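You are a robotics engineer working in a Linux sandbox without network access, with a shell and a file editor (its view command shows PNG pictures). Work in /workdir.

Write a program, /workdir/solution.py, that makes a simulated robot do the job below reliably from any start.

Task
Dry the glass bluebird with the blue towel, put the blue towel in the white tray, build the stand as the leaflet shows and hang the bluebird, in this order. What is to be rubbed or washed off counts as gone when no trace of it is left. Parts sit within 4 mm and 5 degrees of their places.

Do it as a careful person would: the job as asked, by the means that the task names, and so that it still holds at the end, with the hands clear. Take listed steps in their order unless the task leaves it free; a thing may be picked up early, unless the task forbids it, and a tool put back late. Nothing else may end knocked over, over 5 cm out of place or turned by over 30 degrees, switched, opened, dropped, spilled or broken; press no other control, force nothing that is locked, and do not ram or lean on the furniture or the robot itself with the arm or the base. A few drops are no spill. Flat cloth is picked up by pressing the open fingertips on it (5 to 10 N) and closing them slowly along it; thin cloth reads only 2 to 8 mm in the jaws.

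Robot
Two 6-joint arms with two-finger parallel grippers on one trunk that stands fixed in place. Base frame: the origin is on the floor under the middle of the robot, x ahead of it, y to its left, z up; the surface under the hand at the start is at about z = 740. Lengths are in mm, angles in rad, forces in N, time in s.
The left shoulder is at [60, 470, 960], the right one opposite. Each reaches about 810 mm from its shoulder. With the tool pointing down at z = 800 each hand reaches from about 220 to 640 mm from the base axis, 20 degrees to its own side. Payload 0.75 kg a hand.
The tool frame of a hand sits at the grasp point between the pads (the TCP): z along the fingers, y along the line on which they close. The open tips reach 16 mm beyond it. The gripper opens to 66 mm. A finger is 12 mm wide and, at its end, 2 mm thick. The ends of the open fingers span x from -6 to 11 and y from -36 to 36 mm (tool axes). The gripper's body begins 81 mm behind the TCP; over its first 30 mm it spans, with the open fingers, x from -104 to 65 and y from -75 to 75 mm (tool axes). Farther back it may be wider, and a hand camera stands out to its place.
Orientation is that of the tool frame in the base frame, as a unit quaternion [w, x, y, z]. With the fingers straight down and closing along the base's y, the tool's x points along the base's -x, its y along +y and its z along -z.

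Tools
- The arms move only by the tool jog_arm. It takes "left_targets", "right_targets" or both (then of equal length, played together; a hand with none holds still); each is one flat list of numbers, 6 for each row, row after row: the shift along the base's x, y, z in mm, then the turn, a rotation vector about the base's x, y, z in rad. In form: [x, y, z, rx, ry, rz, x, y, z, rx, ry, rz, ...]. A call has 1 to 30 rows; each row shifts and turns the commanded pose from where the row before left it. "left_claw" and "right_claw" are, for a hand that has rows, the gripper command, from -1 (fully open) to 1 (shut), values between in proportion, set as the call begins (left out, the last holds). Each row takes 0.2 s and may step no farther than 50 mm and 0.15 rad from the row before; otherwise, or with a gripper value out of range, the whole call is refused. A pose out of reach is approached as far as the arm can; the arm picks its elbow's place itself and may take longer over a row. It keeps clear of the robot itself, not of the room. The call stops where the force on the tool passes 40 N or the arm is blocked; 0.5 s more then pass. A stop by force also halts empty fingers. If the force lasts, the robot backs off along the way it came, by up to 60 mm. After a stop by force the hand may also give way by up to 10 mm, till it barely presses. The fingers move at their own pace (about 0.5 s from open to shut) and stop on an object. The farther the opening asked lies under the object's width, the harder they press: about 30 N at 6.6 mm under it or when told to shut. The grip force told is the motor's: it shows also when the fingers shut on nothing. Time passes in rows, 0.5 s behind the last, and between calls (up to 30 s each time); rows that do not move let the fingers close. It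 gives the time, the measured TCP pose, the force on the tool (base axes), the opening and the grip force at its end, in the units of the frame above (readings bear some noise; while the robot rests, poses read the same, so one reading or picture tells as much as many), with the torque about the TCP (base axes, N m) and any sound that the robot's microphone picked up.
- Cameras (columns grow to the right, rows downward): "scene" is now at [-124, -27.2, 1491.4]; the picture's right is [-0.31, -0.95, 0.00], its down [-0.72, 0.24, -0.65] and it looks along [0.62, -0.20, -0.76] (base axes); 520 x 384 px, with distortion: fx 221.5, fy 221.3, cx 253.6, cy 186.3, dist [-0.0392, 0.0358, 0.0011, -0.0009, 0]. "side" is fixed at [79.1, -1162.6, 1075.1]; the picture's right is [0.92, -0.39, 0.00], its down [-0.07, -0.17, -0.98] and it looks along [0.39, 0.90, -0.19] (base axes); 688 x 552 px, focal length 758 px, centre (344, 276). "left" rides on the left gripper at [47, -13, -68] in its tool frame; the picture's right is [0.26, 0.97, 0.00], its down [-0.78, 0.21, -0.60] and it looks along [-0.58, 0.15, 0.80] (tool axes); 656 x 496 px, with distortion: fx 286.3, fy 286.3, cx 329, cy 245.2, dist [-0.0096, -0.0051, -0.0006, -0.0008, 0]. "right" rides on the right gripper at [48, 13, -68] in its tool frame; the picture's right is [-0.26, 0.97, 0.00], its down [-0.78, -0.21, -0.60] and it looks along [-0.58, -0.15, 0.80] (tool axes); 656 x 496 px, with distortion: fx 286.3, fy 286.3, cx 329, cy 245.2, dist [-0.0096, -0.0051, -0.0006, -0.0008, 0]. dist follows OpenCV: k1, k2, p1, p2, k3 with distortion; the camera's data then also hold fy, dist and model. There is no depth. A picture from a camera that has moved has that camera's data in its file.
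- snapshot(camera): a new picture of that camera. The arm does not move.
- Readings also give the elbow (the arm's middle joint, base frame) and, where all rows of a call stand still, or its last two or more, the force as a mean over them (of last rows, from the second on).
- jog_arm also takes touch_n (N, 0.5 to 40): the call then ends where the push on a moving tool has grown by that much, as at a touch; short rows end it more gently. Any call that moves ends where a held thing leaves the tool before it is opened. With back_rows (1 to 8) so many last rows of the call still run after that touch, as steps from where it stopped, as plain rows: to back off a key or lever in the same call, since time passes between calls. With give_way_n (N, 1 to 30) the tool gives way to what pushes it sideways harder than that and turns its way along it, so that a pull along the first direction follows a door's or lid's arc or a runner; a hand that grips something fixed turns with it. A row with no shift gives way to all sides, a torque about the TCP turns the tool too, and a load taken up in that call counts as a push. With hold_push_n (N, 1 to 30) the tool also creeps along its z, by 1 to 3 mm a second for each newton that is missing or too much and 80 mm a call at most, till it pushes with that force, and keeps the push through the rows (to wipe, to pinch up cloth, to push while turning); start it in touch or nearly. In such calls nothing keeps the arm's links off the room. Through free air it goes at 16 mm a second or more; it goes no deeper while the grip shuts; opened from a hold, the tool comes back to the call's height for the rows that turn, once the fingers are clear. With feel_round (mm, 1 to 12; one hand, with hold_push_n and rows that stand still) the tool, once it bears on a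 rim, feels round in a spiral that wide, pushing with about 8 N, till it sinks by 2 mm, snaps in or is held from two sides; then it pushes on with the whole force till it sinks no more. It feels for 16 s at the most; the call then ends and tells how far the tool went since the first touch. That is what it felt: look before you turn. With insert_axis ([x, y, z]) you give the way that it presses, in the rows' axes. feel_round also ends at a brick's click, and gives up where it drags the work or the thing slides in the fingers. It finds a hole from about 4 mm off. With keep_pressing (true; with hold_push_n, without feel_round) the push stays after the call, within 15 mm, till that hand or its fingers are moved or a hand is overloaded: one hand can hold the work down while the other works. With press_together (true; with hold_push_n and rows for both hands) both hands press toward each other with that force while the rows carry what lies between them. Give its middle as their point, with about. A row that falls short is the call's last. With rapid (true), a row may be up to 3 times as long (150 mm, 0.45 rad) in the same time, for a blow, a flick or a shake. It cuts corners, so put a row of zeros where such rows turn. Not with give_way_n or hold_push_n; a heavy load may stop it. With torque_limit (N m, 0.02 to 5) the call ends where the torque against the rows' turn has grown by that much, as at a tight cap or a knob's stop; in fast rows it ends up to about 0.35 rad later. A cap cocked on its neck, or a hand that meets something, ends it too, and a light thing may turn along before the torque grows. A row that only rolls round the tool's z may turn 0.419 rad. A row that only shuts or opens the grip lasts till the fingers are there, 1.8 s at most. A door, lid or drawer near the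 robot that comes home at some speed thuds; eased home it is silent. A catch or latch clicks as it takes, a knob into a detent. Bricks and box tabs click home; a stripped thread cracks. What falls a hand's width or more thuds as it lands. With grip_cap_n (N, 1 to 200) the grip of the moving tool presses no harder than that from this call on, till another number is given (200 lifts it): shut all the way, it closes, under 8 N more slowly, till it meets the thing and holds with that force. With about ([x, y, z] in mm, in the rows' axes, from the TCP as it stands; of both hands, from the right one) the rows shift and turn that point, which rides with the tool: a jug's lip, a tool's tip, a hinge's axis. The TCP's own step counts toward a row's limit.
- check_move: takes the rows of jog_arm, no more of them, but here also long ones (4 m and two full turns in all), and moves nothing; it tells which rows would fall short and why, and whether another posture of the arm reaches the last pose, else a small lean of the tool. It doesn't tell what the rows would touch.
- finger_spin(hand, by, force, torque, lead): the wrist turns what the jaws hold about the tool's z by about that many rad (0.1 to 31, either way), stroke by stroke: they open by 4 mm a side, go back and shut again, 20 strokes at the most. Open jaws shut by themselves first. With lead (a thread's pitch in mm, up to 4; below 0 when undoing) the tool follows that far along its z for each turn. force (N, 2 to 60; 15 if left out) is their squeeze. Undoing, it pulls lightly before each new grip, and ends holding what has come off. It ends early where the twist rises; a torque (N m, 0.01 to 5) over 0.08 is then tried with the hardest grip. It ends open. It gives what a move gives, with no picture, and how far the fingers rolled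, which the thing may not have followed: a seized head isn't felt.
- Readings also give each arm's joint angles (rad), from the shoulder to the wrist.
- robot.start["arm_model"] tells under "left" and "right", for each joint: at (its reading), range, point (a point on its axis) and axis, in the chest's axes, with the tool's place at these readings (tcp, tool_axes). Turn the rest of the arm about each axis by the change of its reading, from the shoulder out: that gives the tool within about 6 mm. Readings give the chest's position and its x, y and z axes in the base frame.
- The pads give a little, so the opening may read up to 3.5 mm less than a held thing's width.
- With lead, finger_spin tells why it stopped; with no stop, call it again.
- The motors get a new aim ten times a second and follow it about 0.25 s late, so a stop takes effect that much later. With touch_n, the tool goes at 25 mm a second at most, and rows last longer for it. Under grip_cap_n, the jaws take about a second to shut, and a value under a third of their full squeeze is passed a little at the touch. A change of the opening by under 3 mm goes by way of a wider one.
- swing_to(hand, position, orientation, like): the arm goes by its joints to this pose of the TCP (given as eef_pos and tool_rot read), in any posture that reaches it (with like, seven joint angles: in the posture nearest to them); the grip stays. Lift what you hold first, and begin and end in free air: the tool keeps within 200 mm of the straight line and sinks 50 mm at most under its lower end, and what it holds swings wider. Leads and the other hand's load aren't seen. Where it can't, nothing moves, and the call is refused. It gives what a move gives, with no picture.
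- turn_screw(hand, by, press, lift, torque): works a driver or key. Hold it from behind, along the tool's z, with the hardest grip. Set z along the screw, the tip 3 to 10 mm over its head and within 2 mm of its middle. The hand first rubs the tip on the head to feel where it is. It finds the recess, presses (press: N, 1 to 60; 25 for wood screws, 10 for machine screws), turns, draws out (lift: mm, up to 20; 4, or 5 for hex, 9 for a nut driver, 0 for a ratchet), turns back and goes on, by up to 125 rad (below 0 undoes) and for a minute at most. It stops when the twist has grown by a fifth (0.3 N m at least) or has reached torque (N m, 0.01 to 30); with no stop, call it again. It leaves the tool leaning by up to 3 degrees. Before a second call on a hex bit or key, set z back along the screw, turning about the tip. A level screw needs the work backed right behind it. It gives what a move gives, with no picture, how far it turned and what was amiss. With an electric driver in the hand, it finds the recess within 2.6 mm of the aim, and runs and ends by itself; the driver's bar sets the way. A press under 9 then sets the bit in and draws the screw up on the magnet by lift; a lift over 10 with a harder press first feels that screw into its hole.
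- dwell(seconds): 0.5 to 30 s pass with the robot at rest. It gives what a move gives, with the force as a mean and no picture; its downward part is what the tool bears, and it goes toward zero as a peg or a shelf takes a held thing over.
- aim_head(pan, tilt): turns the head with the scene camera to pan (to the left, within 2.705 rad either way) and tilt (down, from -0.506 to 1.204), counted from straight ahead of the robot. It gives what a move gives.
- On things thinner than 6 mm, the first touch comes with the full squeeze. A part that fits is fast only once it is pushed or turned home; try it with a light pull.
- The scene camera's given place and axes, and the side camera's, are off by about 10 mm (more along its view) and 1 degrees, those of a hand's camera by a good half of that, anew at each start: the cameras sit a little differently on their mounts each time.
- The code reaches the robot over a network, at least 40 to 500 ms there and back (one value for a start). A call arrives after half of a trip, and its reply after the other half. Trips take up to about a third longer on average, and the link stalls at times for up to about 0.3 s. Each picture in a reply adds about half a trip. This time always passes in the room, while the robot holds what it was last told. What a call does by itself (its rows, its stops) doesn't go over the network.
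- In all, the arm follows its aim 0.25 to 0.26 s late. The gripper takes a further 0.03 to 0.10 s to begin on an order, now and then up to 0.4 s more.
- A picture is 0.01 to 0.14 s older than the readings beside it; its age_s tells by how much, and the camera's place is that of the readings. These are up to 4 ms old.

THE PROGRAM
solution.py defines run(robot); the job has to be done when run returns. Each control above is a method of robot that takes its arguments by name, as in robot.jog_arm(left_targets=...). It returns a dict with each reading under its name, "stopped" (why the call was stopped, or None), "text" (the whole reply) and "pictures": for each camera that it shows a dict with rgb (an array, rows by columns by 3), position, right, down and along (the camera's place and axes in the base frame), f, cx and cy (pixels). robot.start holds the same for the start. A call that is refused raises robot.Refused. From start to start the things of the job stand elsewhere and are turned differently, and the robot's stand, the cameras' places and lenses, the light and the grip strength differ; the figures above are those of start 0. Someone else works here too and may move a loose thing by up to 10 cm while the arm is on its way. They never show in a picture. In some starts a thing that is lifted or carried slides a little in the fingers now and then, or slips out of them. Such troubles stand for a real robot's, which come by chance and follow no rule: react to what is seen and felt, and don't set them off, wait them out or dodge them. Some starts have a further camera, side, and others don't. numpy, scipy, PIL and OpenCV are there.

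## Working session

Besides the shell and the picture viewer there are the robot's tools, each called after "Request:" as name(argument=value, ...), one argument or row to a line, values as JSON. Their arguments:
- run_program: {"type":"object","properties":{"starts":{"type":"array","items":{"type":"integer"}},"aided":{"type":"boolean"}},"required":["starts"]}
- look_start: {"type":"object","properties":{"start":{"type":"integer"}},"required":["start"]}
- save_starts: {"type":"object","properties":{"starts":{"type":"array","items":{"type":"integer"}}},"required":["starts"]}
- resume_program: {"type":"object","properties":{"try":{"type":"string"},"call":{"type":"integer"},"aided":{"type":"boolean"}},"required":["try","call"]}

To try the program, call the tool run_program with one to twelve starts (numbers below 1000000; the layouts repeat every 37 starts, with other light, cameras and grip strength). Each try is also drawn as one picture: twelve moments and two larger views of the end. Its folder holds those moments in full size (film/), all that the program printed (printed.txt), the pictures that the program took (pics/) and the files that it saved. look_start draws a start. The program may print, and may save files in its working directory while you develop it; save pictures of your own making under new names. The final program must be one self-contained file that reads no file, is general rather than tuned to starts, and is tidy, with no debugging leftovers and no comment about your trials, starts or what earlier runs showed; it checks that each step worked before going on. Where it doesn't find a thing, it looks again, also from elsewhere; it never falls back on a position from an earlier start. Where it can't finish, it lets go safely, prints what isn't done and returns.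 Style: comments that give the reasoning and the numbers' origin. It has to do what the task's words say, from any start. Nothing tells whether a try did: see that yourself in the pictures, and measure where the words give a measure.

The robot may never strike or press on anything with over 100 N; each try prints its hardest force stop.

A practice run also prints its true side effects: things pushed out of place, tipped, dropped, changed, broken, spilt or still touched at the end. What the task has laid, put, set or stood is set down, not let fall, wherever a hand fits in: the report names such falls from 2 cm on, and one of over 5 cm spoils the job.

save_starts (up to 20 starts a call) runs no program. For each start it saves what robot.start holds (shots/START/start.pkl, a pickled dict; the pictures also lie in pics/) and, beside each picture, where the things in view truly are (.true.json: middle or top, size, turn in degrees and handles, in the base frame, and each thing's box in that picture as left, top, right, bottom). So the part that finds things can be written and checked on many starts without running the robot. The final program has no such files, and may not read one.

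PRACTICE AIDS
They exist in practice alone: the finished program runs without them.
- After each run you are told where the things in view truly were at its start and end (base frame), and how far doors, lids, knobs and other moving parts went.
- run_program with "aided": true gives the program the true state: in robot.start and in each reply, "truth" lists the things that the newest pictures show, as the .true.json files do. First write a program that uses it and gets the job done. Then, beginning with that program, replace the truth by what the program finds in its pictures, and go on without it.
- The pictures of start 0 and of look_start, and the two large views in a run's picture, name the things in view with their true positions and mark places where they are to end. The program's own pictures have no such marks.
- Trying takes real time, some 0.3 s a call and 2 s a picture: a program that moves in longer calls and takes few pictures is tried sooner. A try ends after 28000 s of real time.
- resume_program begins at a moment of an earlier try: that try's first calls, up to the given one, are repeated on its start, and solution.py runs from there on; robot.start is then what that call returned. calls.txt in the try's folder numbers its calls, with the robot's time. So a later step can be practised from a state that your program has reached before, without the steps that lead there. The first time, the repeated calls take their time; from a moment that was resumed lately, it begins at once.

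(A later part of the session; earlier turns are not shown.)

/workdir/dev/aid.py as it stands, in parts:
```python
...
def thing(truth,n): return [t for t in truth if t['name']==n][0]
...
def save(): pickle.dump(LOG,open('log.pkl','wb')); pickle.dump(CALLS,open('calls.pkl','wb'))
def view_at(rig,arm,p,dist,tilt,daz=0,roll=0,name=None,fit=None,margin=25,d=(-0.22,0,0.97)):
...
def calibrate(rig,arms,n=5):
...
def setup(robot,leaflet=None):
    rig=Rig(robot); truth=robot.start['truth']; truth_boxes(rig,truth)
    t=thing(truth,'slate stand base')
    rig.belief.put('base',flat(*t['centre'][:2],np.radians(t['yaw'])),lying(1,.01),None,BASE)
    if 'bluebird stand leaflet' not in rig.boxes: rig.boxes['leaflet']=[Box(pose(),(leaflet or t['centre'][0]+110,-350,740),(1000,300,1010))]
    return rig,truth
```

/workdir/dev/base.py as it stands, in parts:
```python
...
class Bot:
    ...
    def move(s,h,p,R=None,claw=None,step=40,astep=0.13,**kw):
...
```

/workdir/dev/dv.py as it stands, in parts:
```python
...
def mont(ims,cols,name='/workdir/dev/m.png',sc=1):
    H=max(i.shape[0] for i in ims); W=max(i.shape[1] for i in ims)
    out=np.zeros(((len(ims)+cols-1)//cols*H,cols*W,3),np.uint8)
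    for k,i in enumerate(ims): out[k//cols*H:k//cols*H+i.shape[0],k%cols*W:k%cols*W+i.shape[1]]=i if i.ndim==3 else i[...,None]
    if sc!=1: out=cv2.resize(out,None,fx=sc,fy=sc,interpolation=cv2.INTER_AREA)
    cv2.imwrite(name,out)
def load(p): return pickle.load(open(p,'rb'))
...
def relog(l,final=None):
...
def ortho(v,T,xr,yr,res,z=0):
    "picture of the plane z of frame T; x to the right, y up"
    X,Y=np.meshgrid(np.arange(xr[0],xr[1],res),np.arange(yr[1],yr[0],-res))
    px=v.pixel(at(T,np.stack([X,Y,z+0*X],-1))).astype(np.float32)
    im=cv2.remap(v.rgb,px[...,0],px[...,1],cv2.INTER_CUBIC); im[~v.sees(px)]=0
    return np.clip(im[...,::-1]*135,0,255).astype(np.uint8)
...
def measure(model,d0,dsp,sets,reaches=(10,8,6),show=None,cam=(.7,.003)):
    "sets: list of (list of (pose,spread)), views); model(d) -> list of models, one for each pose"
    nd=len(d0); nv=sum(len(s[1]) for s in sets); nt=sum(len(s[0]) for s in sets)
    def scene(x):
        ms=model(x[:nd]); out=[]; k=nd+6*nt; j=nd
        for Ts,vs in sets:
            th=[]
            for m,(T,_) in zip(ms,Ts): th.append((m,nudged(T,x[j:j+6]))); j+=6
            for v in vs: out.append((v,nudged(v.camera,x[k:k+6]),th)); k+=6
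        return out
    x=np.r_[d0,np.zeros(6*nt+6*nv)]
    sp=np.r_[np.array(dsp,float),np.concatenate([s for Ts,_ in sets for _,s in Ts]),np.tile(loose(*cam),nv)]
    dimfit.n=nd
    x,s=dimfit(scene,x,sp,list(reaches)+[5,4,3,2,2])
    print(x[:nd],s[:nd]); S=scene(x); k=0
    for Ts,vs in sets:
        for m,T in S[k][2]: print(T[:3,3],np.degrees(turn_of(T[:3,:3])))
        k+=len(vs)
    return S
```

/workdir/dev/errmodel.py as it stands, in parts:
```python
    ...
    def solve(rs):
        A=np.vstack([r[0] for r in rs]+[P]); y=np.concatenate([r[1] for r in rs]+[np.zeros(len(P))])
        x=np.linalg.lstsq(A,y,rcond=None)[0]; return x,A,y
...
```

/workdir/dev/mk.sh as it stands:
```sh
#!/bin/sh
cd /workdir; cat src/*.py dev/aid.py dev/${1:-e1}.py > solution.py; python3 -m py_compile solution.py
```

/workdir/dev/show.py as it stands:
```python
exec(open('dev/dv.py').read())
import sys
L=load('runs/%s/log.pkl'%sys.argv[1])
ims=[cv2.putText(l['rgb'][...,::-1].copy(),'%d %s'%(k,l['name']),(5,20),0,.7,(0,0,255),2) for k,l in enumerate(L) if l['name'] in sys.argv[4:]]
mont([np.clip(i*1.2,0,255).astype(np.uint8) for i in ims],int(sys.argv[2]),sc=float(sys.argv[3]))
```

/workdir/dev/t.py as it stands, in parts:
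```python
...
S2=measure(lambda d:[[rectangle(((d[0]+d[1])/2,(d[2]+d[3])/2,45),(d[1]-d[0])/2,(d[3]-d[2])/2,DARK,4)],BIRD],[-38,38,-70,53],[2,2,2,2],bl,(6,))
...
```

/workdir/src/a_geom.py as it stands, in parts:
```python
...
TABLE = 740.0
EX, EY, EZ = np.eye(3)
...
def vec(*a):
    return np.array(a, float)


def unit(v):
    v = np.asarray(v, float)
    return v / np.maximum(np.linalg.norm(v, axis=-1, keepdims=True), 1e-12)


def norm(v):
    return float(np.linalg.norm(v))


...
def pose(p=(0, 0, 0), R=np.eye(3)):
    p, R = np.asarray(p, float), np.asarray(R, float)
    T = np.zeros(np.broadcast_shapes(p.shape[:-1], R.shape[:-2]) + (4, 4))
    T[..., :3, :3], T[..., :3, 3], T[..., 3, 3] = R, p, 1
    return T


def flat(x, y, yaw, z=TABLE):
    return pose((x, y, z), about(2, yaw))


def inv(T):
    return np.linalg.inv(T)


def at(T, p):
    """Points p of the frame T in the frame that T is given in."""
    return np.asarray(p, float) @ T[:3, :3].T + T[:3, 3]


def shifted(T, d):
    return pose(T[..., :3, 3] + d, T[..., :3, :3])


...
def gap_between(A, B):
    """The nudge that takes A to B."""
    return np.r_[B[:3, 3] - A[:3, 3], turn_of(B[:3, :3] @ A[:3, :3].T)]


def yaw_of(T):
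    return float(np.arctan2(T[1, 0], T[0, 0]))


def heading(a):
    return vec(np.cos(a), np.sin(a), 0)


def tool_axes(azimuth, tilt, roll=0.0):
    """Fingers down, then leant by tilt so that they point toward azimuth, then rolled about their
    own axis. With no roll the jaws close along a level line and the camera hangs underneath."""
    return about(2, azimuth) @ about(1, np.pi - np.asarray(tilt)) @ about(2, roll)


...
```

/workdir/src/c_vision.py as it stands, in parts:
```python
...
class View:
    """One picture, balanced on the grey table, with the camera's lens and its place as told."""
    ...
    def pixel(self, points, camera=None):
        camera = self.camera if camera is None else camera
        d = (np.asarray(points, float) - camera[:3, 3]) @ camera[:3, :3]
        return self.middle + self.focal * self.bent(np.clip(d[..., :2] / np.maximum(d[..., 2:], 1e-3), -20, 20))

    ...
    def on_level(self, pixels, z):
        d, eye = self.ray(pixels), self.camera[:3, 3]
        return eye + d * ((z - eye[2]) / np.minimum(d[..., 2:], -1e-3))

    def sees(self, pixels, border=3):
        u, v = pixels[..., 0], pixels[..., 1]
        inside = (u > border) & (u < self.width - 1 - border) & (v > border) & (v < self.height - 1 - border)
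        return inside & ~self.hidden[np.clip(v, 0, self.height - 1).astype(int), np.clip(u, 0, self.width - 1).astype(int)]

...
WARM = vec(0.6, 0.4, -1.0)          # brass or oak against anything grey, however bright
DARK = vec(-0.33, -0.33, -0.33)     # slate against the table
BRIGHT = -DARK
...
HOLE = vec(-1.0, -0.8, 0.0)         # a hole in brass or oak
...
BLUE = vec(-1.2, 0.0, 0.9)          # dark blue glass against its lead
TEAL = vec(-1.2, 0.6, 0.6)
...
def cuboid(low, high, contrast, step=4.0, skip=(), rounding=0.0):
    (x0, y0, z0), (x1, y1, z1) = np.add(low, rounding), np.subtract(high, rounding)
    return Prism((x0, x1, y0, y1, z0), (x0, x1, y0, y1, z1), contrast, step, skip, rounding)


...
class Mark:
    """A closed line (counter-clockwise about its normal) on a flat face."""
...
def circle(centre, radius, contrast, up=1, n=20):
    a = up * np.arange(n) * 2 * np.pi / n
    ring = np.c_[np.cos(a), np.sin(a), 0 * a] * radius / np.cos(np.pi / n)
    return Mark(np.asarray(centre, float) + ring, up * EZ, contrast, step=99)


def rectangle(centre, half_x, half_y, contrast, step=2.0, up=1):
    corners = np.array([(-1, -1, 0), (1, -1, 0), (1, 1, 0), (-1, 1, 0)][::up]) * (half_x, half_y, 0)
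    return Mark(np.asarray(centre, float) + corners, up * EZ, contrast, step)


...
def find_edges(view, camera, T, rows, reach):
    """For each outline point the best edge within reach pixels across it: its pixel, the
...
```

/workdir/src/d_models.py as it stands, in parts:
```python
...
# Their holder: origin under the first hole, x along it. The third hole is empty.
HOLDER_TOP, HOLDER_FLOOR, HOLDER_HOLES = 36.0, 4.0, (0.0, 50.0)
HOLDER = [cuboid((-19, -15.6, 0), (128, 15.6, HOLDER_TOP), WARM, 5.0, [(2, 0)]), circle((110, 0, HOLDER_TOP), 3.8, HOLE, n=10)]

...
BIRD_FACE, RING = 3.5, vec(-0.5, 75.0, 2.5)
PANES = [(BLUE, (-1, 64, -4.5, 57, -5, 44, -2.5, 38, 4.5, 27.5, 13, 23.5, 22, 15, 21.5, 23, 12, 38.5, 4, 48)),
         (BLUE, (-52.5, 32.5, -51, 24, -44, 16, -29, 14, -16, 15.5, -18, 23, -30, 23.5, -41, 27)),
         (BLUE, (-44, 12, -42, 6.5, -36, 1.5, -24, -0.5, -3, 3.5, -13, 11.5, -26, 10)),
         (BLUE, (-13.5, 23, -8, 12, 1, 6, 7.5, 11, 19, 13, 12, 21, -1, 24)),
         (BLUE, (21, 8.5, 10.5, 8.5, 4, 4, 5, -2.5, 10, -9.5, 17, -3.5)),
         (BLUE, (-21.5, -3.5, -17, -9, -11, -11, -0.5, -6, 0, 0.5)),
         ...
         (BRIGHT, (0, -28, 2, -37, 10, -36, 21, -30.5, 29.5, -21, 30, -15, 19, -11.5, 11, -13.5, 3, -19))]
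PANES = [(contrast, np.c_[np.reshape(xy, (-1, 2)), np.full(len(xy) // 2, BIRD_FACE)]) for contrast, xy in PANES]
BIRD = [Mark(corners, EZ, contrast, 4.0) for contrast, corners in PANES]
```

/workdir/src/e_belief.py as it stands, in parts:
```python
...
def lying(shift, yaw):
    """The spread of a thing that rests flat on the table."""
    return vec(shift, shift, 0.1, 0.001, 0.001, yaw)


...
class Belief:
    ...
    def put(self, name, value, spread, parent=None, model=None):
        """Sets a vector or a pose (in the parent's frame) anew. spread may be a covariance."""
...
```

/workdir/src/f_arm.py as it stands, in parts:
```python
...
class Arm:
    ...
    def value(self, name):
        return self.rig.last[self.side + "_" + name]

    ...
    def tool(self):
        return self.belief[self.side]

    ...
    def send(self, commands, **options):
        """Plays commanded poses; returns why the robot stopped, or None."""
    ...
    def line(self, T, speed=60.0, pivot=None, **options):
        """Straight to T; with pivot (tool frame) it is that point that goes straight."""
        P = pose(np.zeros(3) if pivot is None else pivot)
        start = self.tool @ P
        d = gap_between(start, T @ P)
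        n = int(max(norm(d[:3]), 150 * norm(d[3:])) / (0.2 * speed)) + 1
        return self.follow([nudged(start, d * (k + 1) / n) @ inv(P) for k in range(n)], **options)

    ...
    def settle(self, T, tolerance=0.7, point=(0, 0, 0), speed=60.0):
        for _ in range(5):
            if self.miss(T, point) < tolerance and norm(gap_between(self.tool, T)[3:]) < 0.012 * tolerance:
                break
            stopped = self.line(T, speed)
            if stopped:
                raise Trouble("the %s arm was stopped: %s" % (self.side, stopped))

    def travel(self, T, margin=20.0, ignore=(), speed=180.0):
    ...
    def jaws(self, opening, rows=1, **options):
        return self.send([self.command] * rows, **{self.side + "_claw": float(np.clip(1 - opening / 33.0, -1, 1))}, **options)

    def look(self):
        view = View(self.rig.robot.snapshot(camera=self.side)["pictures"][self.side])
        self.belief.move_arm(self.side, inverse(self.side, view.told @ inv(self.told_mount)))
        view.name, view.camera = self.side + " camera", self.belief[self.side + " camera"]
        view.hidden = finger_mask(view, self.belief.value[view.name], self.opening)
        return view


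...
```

View /workdir/dev/m.png

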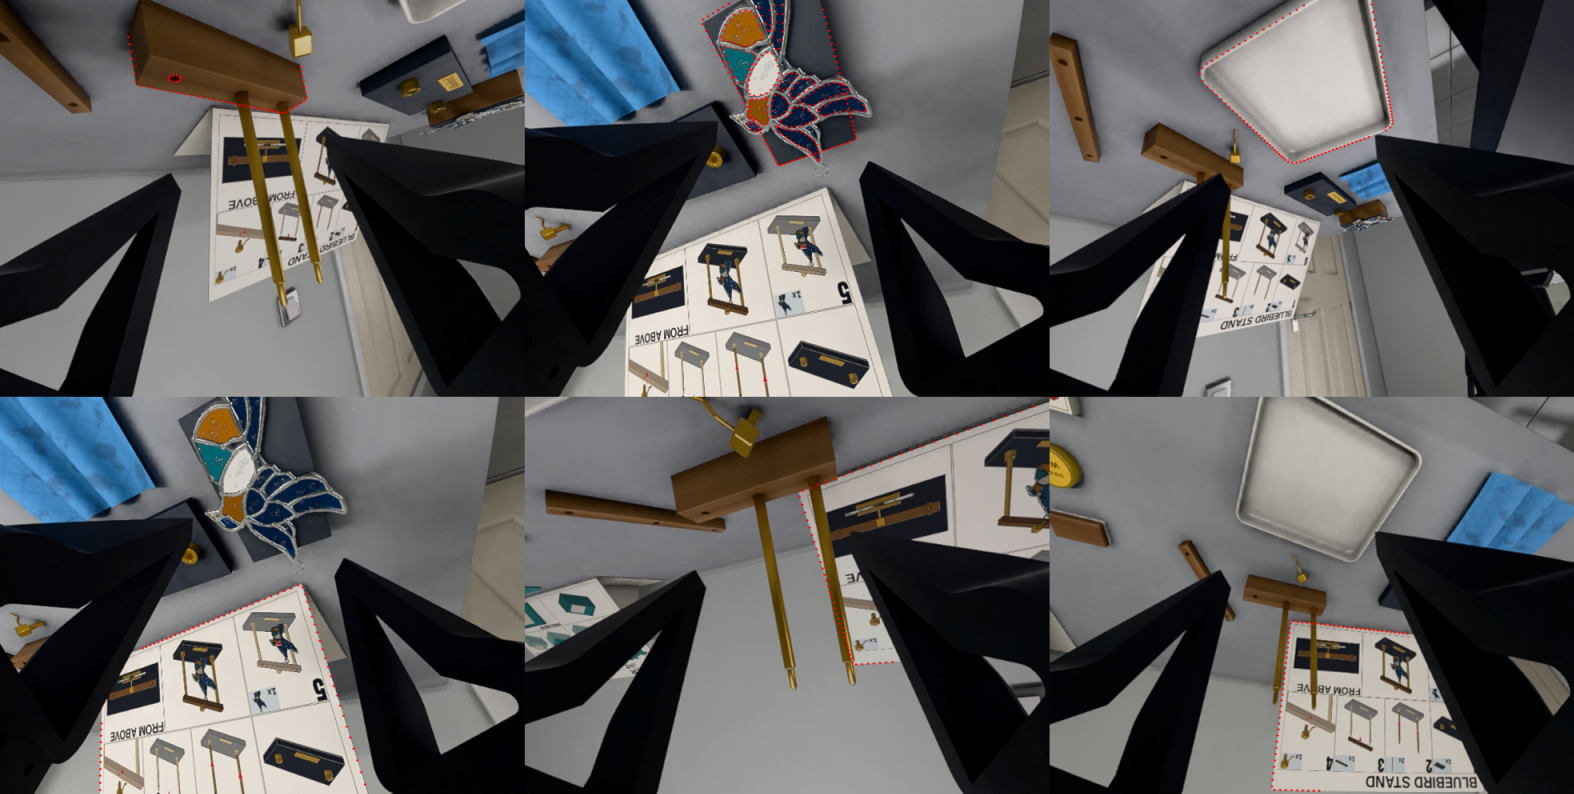

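```bash
cd /workdir && sed -i "s/print(x\[:nd\],s\[:nd\]); S=/print('DIMS',x[:nd]); S=/" dev/dv.py && cat >> dev/t.py <<'E'
# refine the bird's corners in the plane
for it in range(3):
    data=[[] for _ in PANES]; BIRD=[Mark(c,EZ,k,2.0) for k,c in PANES]
    for v,cam,th in S2:
        T=th[1][1]
        if abs(unit(cam[:3,3]-T[:3,3])[2])<.7: continue
        for i,m in enumerate(BIRD):
            rows=m.rows[v.sees(v.pixel(at(T,m.rows[:,:3]),cam))]
            if len(rows)<2: continue
            e,n,s=find_edges(v,cam,T,rows,2.5); v.camera=cam
            p=at(inv(T),v.on_level(e,785+BIRD_FACE))
            for r,q,w in zip(rows,p,s):
                if w>.03: data[i].append((r[:3],r[6:9],(q-r[:3])@r[6:9]))
    for (k,c),d in zip(PANES,data):
        n=len(c); A=[];y=[]
        for p,o,miss in d:
            for j in range(n):
                a,b=c[j],c[(j+1)%n]; t=(p-a)@(b-a)/((b-a)@(b-a))
                if 0<=t<=1 and norm(a+t*(b-a)-p)<1e-6:
                    row=np.zeros((n,2)); row[j]=(1-t)*o[:2]; row[(j+1)%n]=t*o[:2]; A.append(row.ravel()); y.append(miss); break
        A=np.array(A);y=np.array(y);w=np.ones(len(y))
        for _ in range(4):
            x=np.linalg.solve((A.T*w)@A+3*np.eye(2*n),(A.T*w)@y); w=1/(1+((y-A@x)/.4)**2)
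        c[:,:2]+=x.reshape(n,2)
names={id(BLUE):'BLUE',id(WARM):'WARM',id(TEAL):'TEAL',id(BRIGHT):'BRIGHT'}
txt=',\n         '.join('(%s, (%s))'%(names[id(k)],', '.join('%g'%round(x,1) for x in c[:,:2].ravel())) for k,c in PANES)
s=open('src/d_models.py').read(); a=s.index('PANES = [(BLUE'); b=s.index('PANES = [(contrast')
open('src/d_models.py','w').write(s[:a]+'PANES = ['+txt+']\n'+s[b:])
BIRD=[Mark(c,EZ,k,4.0) for k,c in PANES]
measure(lambda d:[[rectangle(((d[0]+d[1])/2,(d[2]+d[3])/2,45),(d[1]-d[0])/2,(d[3]-d[2])/2,DARK,4)],BIRD],[-38,38,-70,53],[2,2,2,2],bl,(6,))
E
python3 dev/t.py | grep -i 'dim'
```

```text
dimfit share 0.9144981412639405 rms 0.20114176016139976 n 807
DIMS [-18.51 125.55  15.73  36.55 105.89   3.7 ]
dimfit share 0.6521975779017554 rms 0.4727230947953213 n 7349
DIMS [-39.5   38.4  -70.44  56.29]
dimfit share 0.99822695035461 rms 0.20936312703530432 n 564
DIMS [95.6  83.04 14.6  21.25]
dimfit share 0.9136069114470843 rms 0.15726628765958148 n 3241
DIMS [210.79 -95.14   6.53  52.88 268.83]
dimfit share 0.8317307692307693 rms 0.3992412839204549 n 7488
DIMS [-39.38  38.4  -70.21  56.22]
```

```bash
cd /workdir && python3 - <<'E'
s=open('src/d_models.py').read()
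if 'TRAY' not in s:
    s=s.replace("HOLDER_TOP, HOLDER_FLOOR, HOLDER_HOLES = 36.0,","HOLDER_TOP, HOLDER_FLOOR, HOLDER_HOLES = 36.5,")
    s=s.replace("cuboid((-19, -15.6, 0), (128, 15.6, HOLDER_TOP), WARM, 5.0, [(2, 0)]), circle((110, 0, HOLDER_TOP), 3.8, HOLE, n=10)","cuboid((-18.5, -15.7, 0), (125.5, 15.7, HOLDER_TOP), WARM, 5.0, [(2, 0)]), circle((106, 0, HOLDER_TOP), 3.7, HOLE, n=10)")
    s+='''
# The padded block that the bird lies on, in the bird's own axes.
BLOCK_TOP = 45.0
BLOCK = [cuboid((-39, -70, 0), (39, 56, BLOCK_TOP), None)]

# The tray: the outside of its rim, with corners of 15 mm radius.
TRAY_HALF, TRAY_TOP = vec(95.6, 83.0), 22.0
TRAY = [Mark([(*(np.sign(heading(a + np.pi / 4)[:2]) * (TRAY_HALF - 15) + 15 * heading(a + b)[:2]), TRAY_TOP)
              for a in np.arange(4) * np.pi / 2 for b in np.linspace(0, np.pi / 2, 4)], EZ, BRIGHT, 8.0)]

# The leaflet: a sheet of 420 x 300 mm that leans back; origin under its front edge, x along that.
LEAFLET_HALF, LEAFLET_TOP = 210.5, vec(0, 148, 267)
LEAFLET_SHEET = np.array([vec(-LEAFLET_HALF, 0, 4), vec(LEAFLET_HALF, 0, 4), LEAFLET_TOP + LEAFLET_HALF * EX, LEAFLET_TOP - LEAFLET_HALF * EX])
LEAFLET = [Mark(LEAFLET_SHEET, unit(np.cross(EX, LEAFLET_TOP)), BRIGHT, 14.0)]
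'''
    open('src/d_models.py','w').write(s)
E
grep -n "PANES = " -A15 src/d_models.py | cut -c1-200 | head -20
cat > dev/e1.py <<'E'
def F(arm): return np.round(arm.value('wrist_force'),1)
def run(robot):
  try:
    rig,truth=setup(robot); b=rig.belief; L,R=rig.left,rig.right
    calibrate(rig,[R,L],3)
    bird=np.array(thing(truth,'glass bluebird')['centre']); tw=np.array(thing(truth,'blue towel')['centre'])
    mode=0 if bird[0]<450 else 1
    b.put('bird',flat(*bird[:2],-np.pi/2,785),lying(1,.01),None,BIRD)
    view_at(rig,L,bird,190,.1,.5,0,'bird',['bird']); print(b['bird'][:3,3])
    view_at(rig,L,tw,260,.1,.5,0,'towel',['base'])
    view_at(rig,R,(tw+bird)/2+[0,0,30],380,1.3,0,0,'obs',['base'])
    Rt=tool_axes(0 if mode==0 else -np.pi/2,0.0)
    G=pose(tw*[1,1,0]+[0,0,TABLE+16],Rt)
    L.travel(shifted(G,(0,0,45))); L.settle(shifted(G,(0,0,45)),1.5); print('above',F(L))
    rig.touching=True
    for dz in (20,10,5,0,-5,-10):
        L.line(shifted(G,(0,0,dz)),40); print(dz,np.round(L.tool[2,3]-756,1),F(L),end='; ')
    R.look('obs')
    if mode==0:
        for g in (50,35,20,8,0): L.jaws(g)
    else:
        print(L.send([L.command]*10,left_claw=1.0,hold_push_n=7,grip_cap_n=6)); print(rig.last['text'][-200:])
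        L.jaws(0,grip_cap_n=200)
    print('gap',L.opening,L.value('grasp_force'),L.tool[2,3]-756,F(L)); R.look('obs')
    L.line(shifted(G,(0,0,30)),40); rig.touching=False
    L.line(shifted(G,(0,0,170)),80); print('gap',L.opening,F(L)); R.look('obs'); L.look('held')
    B=b['bird']
    def over(x,y,z): return pose(at(B,(x,y,z+16)),Rt)
    L.line(over(0,-30,140),100); R.look('obs')
    L.line(over(0,-30,25),60); R.look('obs'); rig.touching=True
    for dz in (15,10,5,2):
        L.line(over(0,-30,dz),30); print(dz,np.round(L.tool[2,3]-801,1),F(L),end='; ')
    R.look('obs')
    for x,y in ((0,10),(0,40)):
        L.line(over(x,y,3),40); print(np.round(at(inv(B),L.tool[:3,3])-[0,0,16],1),F(L),L.opening); R.look('obs')
    L.line(over(0,40,40),40); rig.touching=False; L.line(over(0,40,170),80); R.look('obs')
    L.line(shifted(G,(0,0,200)),100); L.line(shifted(G,(0,0,25)),80); R.look('obs'); L.jaws(66,2); L.line(shifted(G,(0,0,150)),80); R.look('obs')
    for dx in (-40,20): view_at(rig,L,bird+[dx,0,0],130,.1,.5,0,'after',['bird'],margin=12)
    print(b['bird'][:3,3],np.degrees(yaw_of(b['bird'])))
    T0=pose((400,bird[1]-120,880),tool_axes(-.8,.4)); L.travel(T0)
    for d in [(0,0,0),(0,0,-10),(3,0,0),(0,3,0),(0,0,1),(20,0,0),(0,0,-30)]:
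        T=shifted(T0,d); out=[]
        for k in range(3):
            L.line(T); e=gap_between(T,L.tool); out.append('%.1f/%.0f'%(norm(e[:3]),1000*norm(e[3:])))
        print(d,*out)
  finally: save()
E
dev/mk.sh
```

```text
65:PANES = [(BLUE, (-1.4, 65.2, -4.4, 57, -4.6, 43.7, -2.8, 37.9, 4, 27.2, 13.6, 23.4, 23.2, 14.7, 22, 22.8, 12.4, 38.6, 3.7, 48.8)),
66-         (BLUE, (-52.7, 33.3, -51.5, 23.9, -44.4, 16.6, -28.2, 13.6, -15, 15.2, -17.4, 22.4, -29.9, 23.5, -41.2, 26.6)),
67-         (BLUE, (-44.2, 12.5, -42.3, 6.5, -35.6, 0.9, -24.3, -1.1, -2, 3, -13, 11.5, -25.7, 10.3)),
68-         (BLUE, (-14.2, 22.9, -7.9, 11.1, 0.7, 5.5, 7.3, 11.2, 19.4, 12.5, 11.7, 21.2, -1.2, 24.1)),
69-         (BLUE, (22.6, 8.8, 10.6, 9.1, 3.8, 3.8, 4.9, -3, 10.6, -10.2, 17.7, -3.5)),
70-         (BLUE, (-21.9, -5.1, -18, -9.3, -10.5, -11.6, 0.4, -6, 0.9, 0.9)),
71-         (BLUE, (-11.9, -14.9, -6, -18.8, 1.6, -16, 8.2, -11.5, 3.1, -7.9)),
72-         (BLUE, (-2.6, -31.4, -10, -41, -18.9, -57.9, -23.5, -71.7, -22.2, -80.3, -12.8, -74.8, -11.7, -55.8, -7.9, -48, -1.2, -41.8)),
73-         (BLUE, (-1.4, -44.9, -6, -50.7, -9.2, -59.5, -9.1, -74.4, -2.8, -74.4, 0.7, -70, -1, -62.7)),
74-         (BLUE, (33.9, 14.5, 38.7, 4.6, 46.2, 2.6, 44.9, 8, 39.8, 14)),
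75-         (WARM, (30.9, 12.7, 25.6, 8.4, 23.4, -1.1, 16.5, -9.2, 25.2, -9, 32.4, -12.9, 35.7, -7.3, 41.4, -1.3, 36.2, 3)),
76-         (WARM, (2, -45.1, 2.6, -60.5, 8.3, -63.3, 16.3, -63.6, 24.2, -60.1, 30.3, -56.1, 16.4, -45.8)),
77-         (TEAL, (31.4, -25.2, 12.4, -38.4, 31.7, -52.9, 33.2, -44.3, 33.7, -29.8)),
78-         (BRIGHT, (-0.3, -27.6, 1.9, -36.4, 10.1, -35.2, 20.6, -29.7, 29.2, -21.2, 30.9, -15.1, 19, -11.5, 11.3, -13.1, 2.5, -20.1))]
79:PANES = [(contrast, np.c_[np.reshape(xy, (-1, 2)), np.full(len(xy) // 2, BIRD_FACE)]) for contrast, xy in PANES]
80-BIRD = [Mark(corners, EZ, contrast, 4.0) for contrast, corners in PANES]
81-
82-# The padded block that the bird lies on, in the bird's own axes.
83-BLOCK_TOP = 45.0
84-BLOCK = [cuboid((-39, -70, 0), (39, 56, BLOCK_TOP), None)]
```

Request:
run_program(
  starts=[12,5],
  aided=true,
)

```text
start 12: the program ran to its end; ended at 142 s after 95 calls; force stops 0; side effects: none; picture: runs/010_start12/film.png
truly, at the start (base frame, mm): blue towel middle [333.0, 0.0, 748.0], its own corners [[266.0, 81.0, 746.0], [266.0, -82.0, 750.0], [405.0, -71.0, 748.0], [405.0, 71.0, 755.0]], 83% lying open; glass bluebird middle [441.0, 170.0, 787.0], turned -90.0 degrees; dish top [349.0, -280.0, 744.0], turned -96.0 degrees; slate stand base middle [471.0, -8.0, 757.0], turned -90.0 degrees; brass upright middle [545.0, -230.0, 847.0], turned -90.0 degrees; brass upright middle [545.0, -280.0, 847.0], turned -90.0 degrees; oak cross bar middle [571.0, -416.0, 748.0], turned 27.0 degrees; brass hook middle [483.0, -273.0, 746.0], turned -45.0 degrees; mailer left inner wall middle [390.0, -733.0, 741.0], turned to 0.0 degrees (shut 90.0, open 0.0); mailer left wall top middle [390.0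, -773.0, 741.0], turned to 0.0 degrees (shut 90.0, open 0.0); mailer left front ear middle [294.0, -829.0, 741.0], turned to -0.0 degrees (shut 90.0, open 0.0); heart case middle [325.0, -605.0, 748.0], turned -90.0 degrees; mailer left outer wall middle [390.0, -814.0, 741.0], turned to -0.0 degrees (shut 90.0, open 0.0); wax pot middle [420.0, -605.0, 748.0], turned -90.0 degrees; mailer left back ear middle [485.0, -829.0, 741.0], turned to 0.0 degrees (shut 90.0, open 0.0); buffer middle [510.0, -605.0, 748.0], turned -90.0 degrees
truly, at the end (base frame, mm): blue towel middle [334.0, -5.0, 752.0], its own corners [[267.0, 45.0, 759.0], [285.0, -70.0, 753.0], [402.0, -52.0, 740.0], [404.0, 44.0, 751.0]], 50% lying open; glass bluebird middle [441.0, 170.0, 787.0], turned -90.0 degrees; dish top [349.0, -280.0, 744.0], turned -96.0 degrees; slate stand base middle [471.0, -8.0, 757.0], turned -90.0 degrees; brass upright middle [545.0, -230.0, 847.0], turned -90.0 degrees; brass upright middle [545.0, -280.0, 847.0], turned -90.0 degrees; oak cross bar middle [571.0, -416.0, 748.0], turned 27.0 degrees; brass hook middle [483.0, -273.0, 746.0], turned -45.0 degrees; white tray middle [349.0, -280.0, 752.0], turned -96.0 degrees; bluebird stand leaflet middle [695.0, -34.0, 873.0], turned -83.0 degrees; heart case middle [325.0, -605.0, 748.0], turned -90.0 degrees; wax pot middle [420.0, -605.0, 748.0], turned -90.0 degrees
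truly, parts that move: mailer left inner wall turns from 90 (shut) to 0 (open) degrees: 0 at the start, 0 to 0 on the way, 0 at the end; mailer left wall top turns from 90 (shut) to 0 (open) degrees: 0 at the start, 0 to 0 on the way, 0 at the end; mailer left front ear turns from 90 (shut) to 0 (open) degrees: -0 at the start, -0 to -0 on the way, -0 at the end; mailer left outer wall turns from 90 (shut) to 0 (open) degrees: -0 at the start, -0 to -0 on the way, -0 at the end; mailer left back ear turns from 90 (shut) to 0 (open) degrees: 0 at the start, 0 to 0 on the way, 0 at the end; mailer front wall turns from 90 (shut) to 0 (open) degrees: -0 at the start, -0 to -0 on the way, -0 at the end
cal 1.1/0.97 cal 0.3/0.97 cal 1.0/0.79 right
cal 1.3/0.92 cal 1.9/0.96 cal 1.5/0.92 left
[440.45 169.75 785.  ]
above [-4.9  8.1  2.6]
20 19.5 [-2.9  5.9  3.5]; 10 9.5 [-4.3  8.4  4.1]; 5 4.5 [-0.6  1.2  4.1]; 0 1.6 [-2.6  3.8  7.3]; -5 1.5 [-1.8  2.8 12.6]; -10 1.4 [-4.2  7.  19.3]; gap 2.2 19.8 1.3321184066959404 [ 5.3 -8.4 15. ]
gap 2.1 [ 1.  -1.6 -6. ]
15 14.0 [ 1.  -1.3  3.6]; 10 9.2 [-2.1  2.   3.4]; 5 7.3 [-3.4  3.6  8.5]; 2 7.1 [-1.9  2.  11.9]; [ 3.9 10.6  7.5] [-10.    7.5   4.7] 2.1
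[ 4.6 40.   7.8] [-11.8   7.6   5.5] 2.1
[440.32 169.75 785.01] -89.82296794596984
(0, 0, 0) 0.9/2 1.3/1 1.0/3
(0, 0, -10) 2.2/2 0.8/3 0.6/3
(3, 0, 0) 1.4/4 0.7/4 0.6/4
(0, 3, 0) 2.2/5 2.1/5 1.9/7
(0, 0, 1) 2.6/5 1.6/6 0.6/5
(20, 0, 0) 0.7/6 1.9/7 0.9/2
(0, 0, -30) 2.2/6 0.3/2 0.6/3

start 5: the program ran to its end; ended at 160 s after 91 calls; force stops 0; side effects: none; picture: runs/010_start5/film.png
truly, at the start (base frame, mm): blue towel middle [383.0, 50.0, 748.0], its own corners [[316.0, 131.0, 746.0], [316.0, -32.0, 750.0], [455.0, -21.0, 748.0], [455.0, 121.0, 755.0]], 83% lying open; glass bluebird middle [491.0, 220.0, 787.0], turned -90.0 degrees; dish top [380.0, -206.0, 744.0], turned -93.0 degrees; slate stand base middle [528.0, 19.0, 757.0], turned -84.0 degrees; brass upright middle [595.0, -180.0, 847.0], turned -90.0 degrees; brass upright middle [595.0, -230.0, 847.0], turned -90.0 degrees; oak cross bar middle [531.0, -217.0, 748.0], turned -115.0 degrees; brass hook middle [590.0, -390.0, 746.0], turned 43.0 degrees; mailer left front ear middle [344.0, -779.0, 741.0], turned to -0.0 degrees (shut 90.0, open 0.0); mailer left wall top middle [440.0, -723.0, 741.0], turned to 0.0 degrees (shut 90.0, open 0.0); mailer left inner wall middle [440.0, -683.0, 741.0], turned to 0.0 degrees (shut 90.0, open 0.0); mailer left outer wall middle [440.0, -764.0, 741.0], turned to -0.0 degrees (shut 90.0, open 0.0); heart case middle [375.0, -555.0, 748.0], turned -90.0 degrees; mailer front wall middle [343.0, -900.0, 741.0], turned to -0.0 degrees (shut 90.0, open 0.0); wax pot middle [470.0, -555.0, 748.0], turned -90.0 degrees; mailer left back ear middle [535.0, -779.0, 741.0], turned to 0.0 degrees (shut 90.0, open 0.0)
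truly, at the end (base frame, mm): blue towel middle [384.0, 53.0, 757.0], its own corners [[313.0, 96.0, 775.0], [316.0, 5.0, 771.0], [450.0, 17.0, 786.0], [436.0, 92.0, 798.0]], 51% lying open; glass bluebird middle [491.0, 220.0, 787.0], turned -90.0 degrees; dish top [380.0, -206.0, 744.0], turned -93.0 degrees; slate stand base middle [528.0, 19.0, 757.0], turned -84.0 degrees; brass upright middle [595.0, -180.0, 847.0], turned -90.0 degrees; brass upright middle [595.0, -230.0, 847.0], turned -90.0 degrees; oak cross bar middle [531.0, -217.0, 748.0], turned -115.0 degrees; brass hook middle [590.0, -390.0, 746.0], turned 43.0 degrees; white tray middle [380.0, -206.0, 752.0], turned -93.0 degrees; bluebird stand leaflet middle [755.0, -116.0, 873.0], turned -98.0 degrees; heart case middle [375.0, -555.0, 748.0], turned -90.0 degrees
truly, parts that move: mailer left front ear turns from 90 (shut) to 0 (open) degrees: -0 at the start, -0 to -0 on the way, -0 at the end; mailer left wall top turns from 90 (shut) to 0 (open) degrees: 0 at the start, 0 to 0 on the way, 0 at the end; mailer left inner wall turns from 90 (shut) to 0 (open) degrees: 0 at the start, 0 to 0 on the way, 0 at the end; mailer left outer wall turns from 90 (shut) to 0 (open) degrees: -0 at the start, -0 to -0 on the way, -0 at the end; mailer front wall turns from 90 (shut) to 0 (open) degrees: -0 at the start, -0 to -0 on the way, -0 at the end; mailer left back ear turns from 90 (shut) to 0 (open) degrees: 0 at the start, 0 to 0 on the way, 0 at the end
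cal 4.4/0.98 cal 3.4/0.99 cal 4.3/0.95 right
cal 0.8/0.99 cal 2.0/0.98 cal 3.1/0.96 left
[491.33 219.44 785.  ]
above [-9.1 12.7  2.4]
20 19.4 [ 0.7 -2.2  3.5]; 10 10.3 [-8.6 12.4  3.5]; 5 7.2 [-5.6  6.8  3.9]; 0 3.3 [ 1.4 -4.   3.1]; -5 2.1 [-2.2  2.3 10.9]; -10 2.3 [-10.   12.1  17.7]; None

left joints allow a turn about the tool's z of: [2.443, -3.665]
chest position: [-0.1, -0.2, 959.9]
chest axes: [[1.0, 0.0, 0.0002], [0.0, 1.0, 0.0], [-0.0002, 0.0, 1.0]]
head pan, tilt: [0.03, 0.99]
gap 1.7 19.7 2.0565503132287404 [-5.5  6.1 11. ]
gap 1.7 [ 1.8 -3.6 -5.4]
15 11.6 [-8.   5.1  3.2]; 10 8.0 [ 0.1 -1.5  4.1]; 5 7.8 [-4.2  2.2 12.4]; 2 7.8 [-0.2 -0.2 14.6]; [ 3.3 10.9  8.1] [-12.4   5.7  10. ] 1.7
[ 4.4 39.8  8.4] [-14.8   7.4   8.4] 1.7
[491.39 219.49 785.02] -90.03170010409939
(0, 0, 0) 1.8/3 1.6/4 1.4/5
(0, 0, -10) 1.8/7 2.6/4 1.5/6
(3, 0, 0) 2.3/3 2.3/3 0.9/5
(0, 3, 0) 1.5/4 0.7/4 1.2/3
(0, 0, 1) 0.8/5 0.8/3 1.9/4
(20, 0, 0) 2.1/4 1.2/2 0.8/4
(0, 0, -30) 0.6/6 1.6/5 0.5/7
```

```bash
cd /workdir && cat > dev/t.py <<'E'
exec(open('dev/dv.py').read())
ims=[]
for run,p in (('010_start12',(441,170)),('010_start5',(491,220))):
    L=load('runs/%s/log.pkl'%run)
    for k,l in enumerate(L):
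        if l['name']=='obs':
            v,b=relog(l); u=v.pixel(vec(p[0]-50,p[1]-85,820))
            im=cv2.getRectSubPix(l['rgb'][...,::-1].copy(),(300,260),(float(u[0]),float(u[1])))
            ims.append(cv2.putText(np.clip(im*1.3,0,255).astype(np.uint8)[::-1,::-1].copy(),'%d'%k,(3,12),0,.4,(0,0,255)))
mont(ims,6)
xr,yr=(-62,62),(-90,90); ims=[]
for run,p in (('010_start12',(441,170)),('010_start5',(491,220))):
    L=load('runs/%s/log.pkl'%run)
    for l in L:
        if l['name']=='after':
            v,b=relog(l); ims.append(ortho(v,b['bird'],xr,yr,.28,3.5))
mont(ims,4,'dev/m2.png')
E
python3 dev/t.py
```

```text
(no output)
```

View /workdir/dev/m.png

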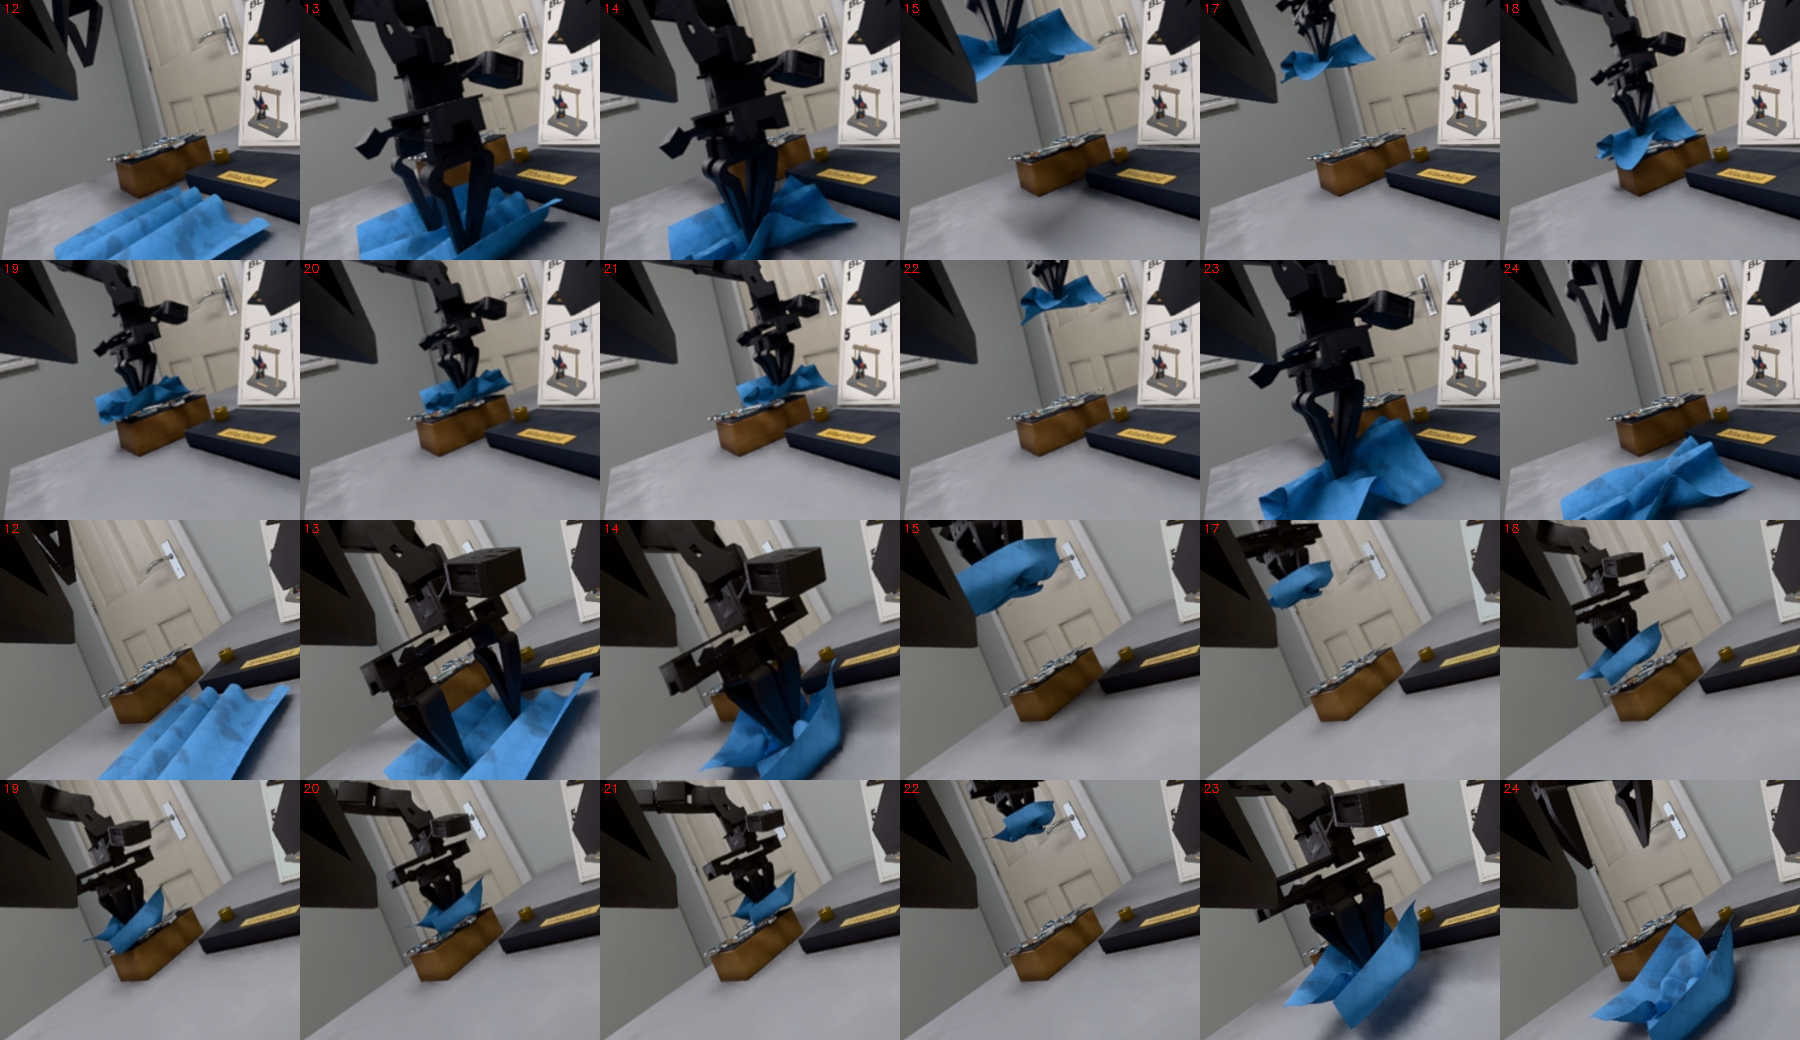

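View /workdir/dev/m2.png

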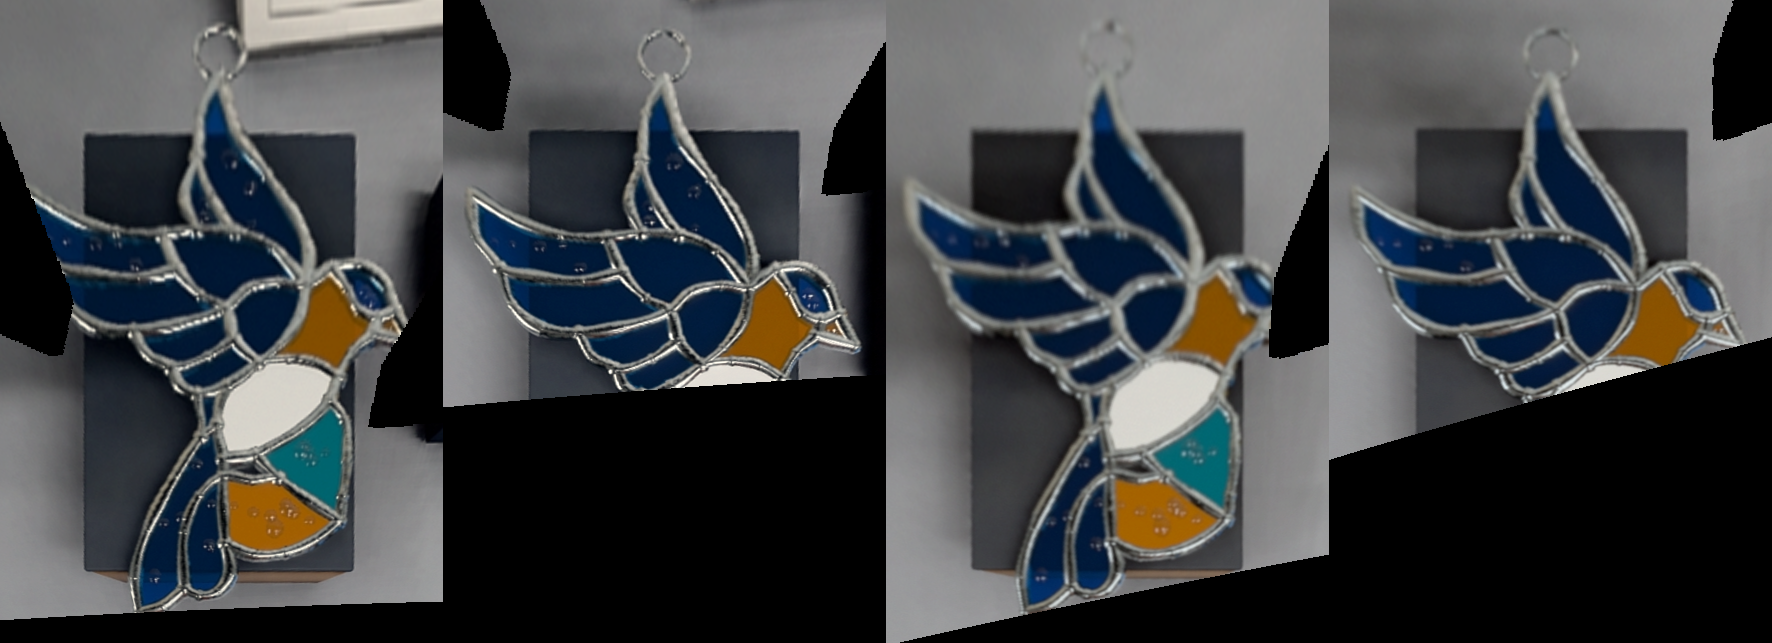

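```bash
cd /workdir
cat > dev/t.py <<'E'
exec(open('dev/dv.py').read())
def ramp(x,a,b): return np.clip((x-a)/(b-a),0,1)
def classes(v):
    r,g,b=cv2.split(cv2.GaussianBlur(v.rgb,(0,0),.6)); top=np.maximum(np.maximum(r,g),b); low=np.minimum(np.minimum(r,g),b)
    warm=ramp((r-b)/(r+.1),.22,.42); hue=(g-b)/np.maximum(r-b,.01)
    brass=warm*ramp(hue,.56,.64); 
    blue=ramp((b-r)/(b+.1),.3,.45)*ramp((b-g)/(b+.1),.1,.2)
    return np.dstack([warm-brass,brass,blue,ramp(top,.7,.5)*(1-warm)*(1-blue),ramp(low,1.12,1.35)])
cols=np.array([(0,0,255),(0,255,255),(255,100,0),(120,0,120),(255,255,255)],float)
ims=[]
for s in (0,3,7,10,19,26):
    d=load('shots/%d/start.pkl'%s); v=View(d['pictures']['scene'])
    u=v.pixel(vec(520,-100,760)).astype(int); c=(slice(max(u[1]-75,0),u[1]+65),slice(max(u[0]-110,0),u[0]+110))
    a=np.clip(v.rgb[...,::-1]*130,0,255).astype(np.uint8)[c]; k=np.clip(classes(v)@cols,0,255).astype(np.uint8)[c]
    ims+=[cv2.resize(x,None,fx=2,fy=2,interpolation=cv2.INTER_NEAREST) for x in (a,k)]
for run,k in (('009_start12',43),('009_start5',40),('009_start4',42),('009_start5',15)):
    v,b=relog(load('runs/%s/log.pkl'%run)[k]); a=np.clip(v.rgb[...,::-1]*130,0,255).astype(np.uint8); k=np.clip(classes(v)@cols,0,255).astype(np.uint8)
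    ims+=[cv2.resize(x[:420],(440,280),interpolation=cv2.INTER_AREA) for x in (a,k)]
mont(ims,4)
E
python3 dev/t.py
```

```text
(no output)
```

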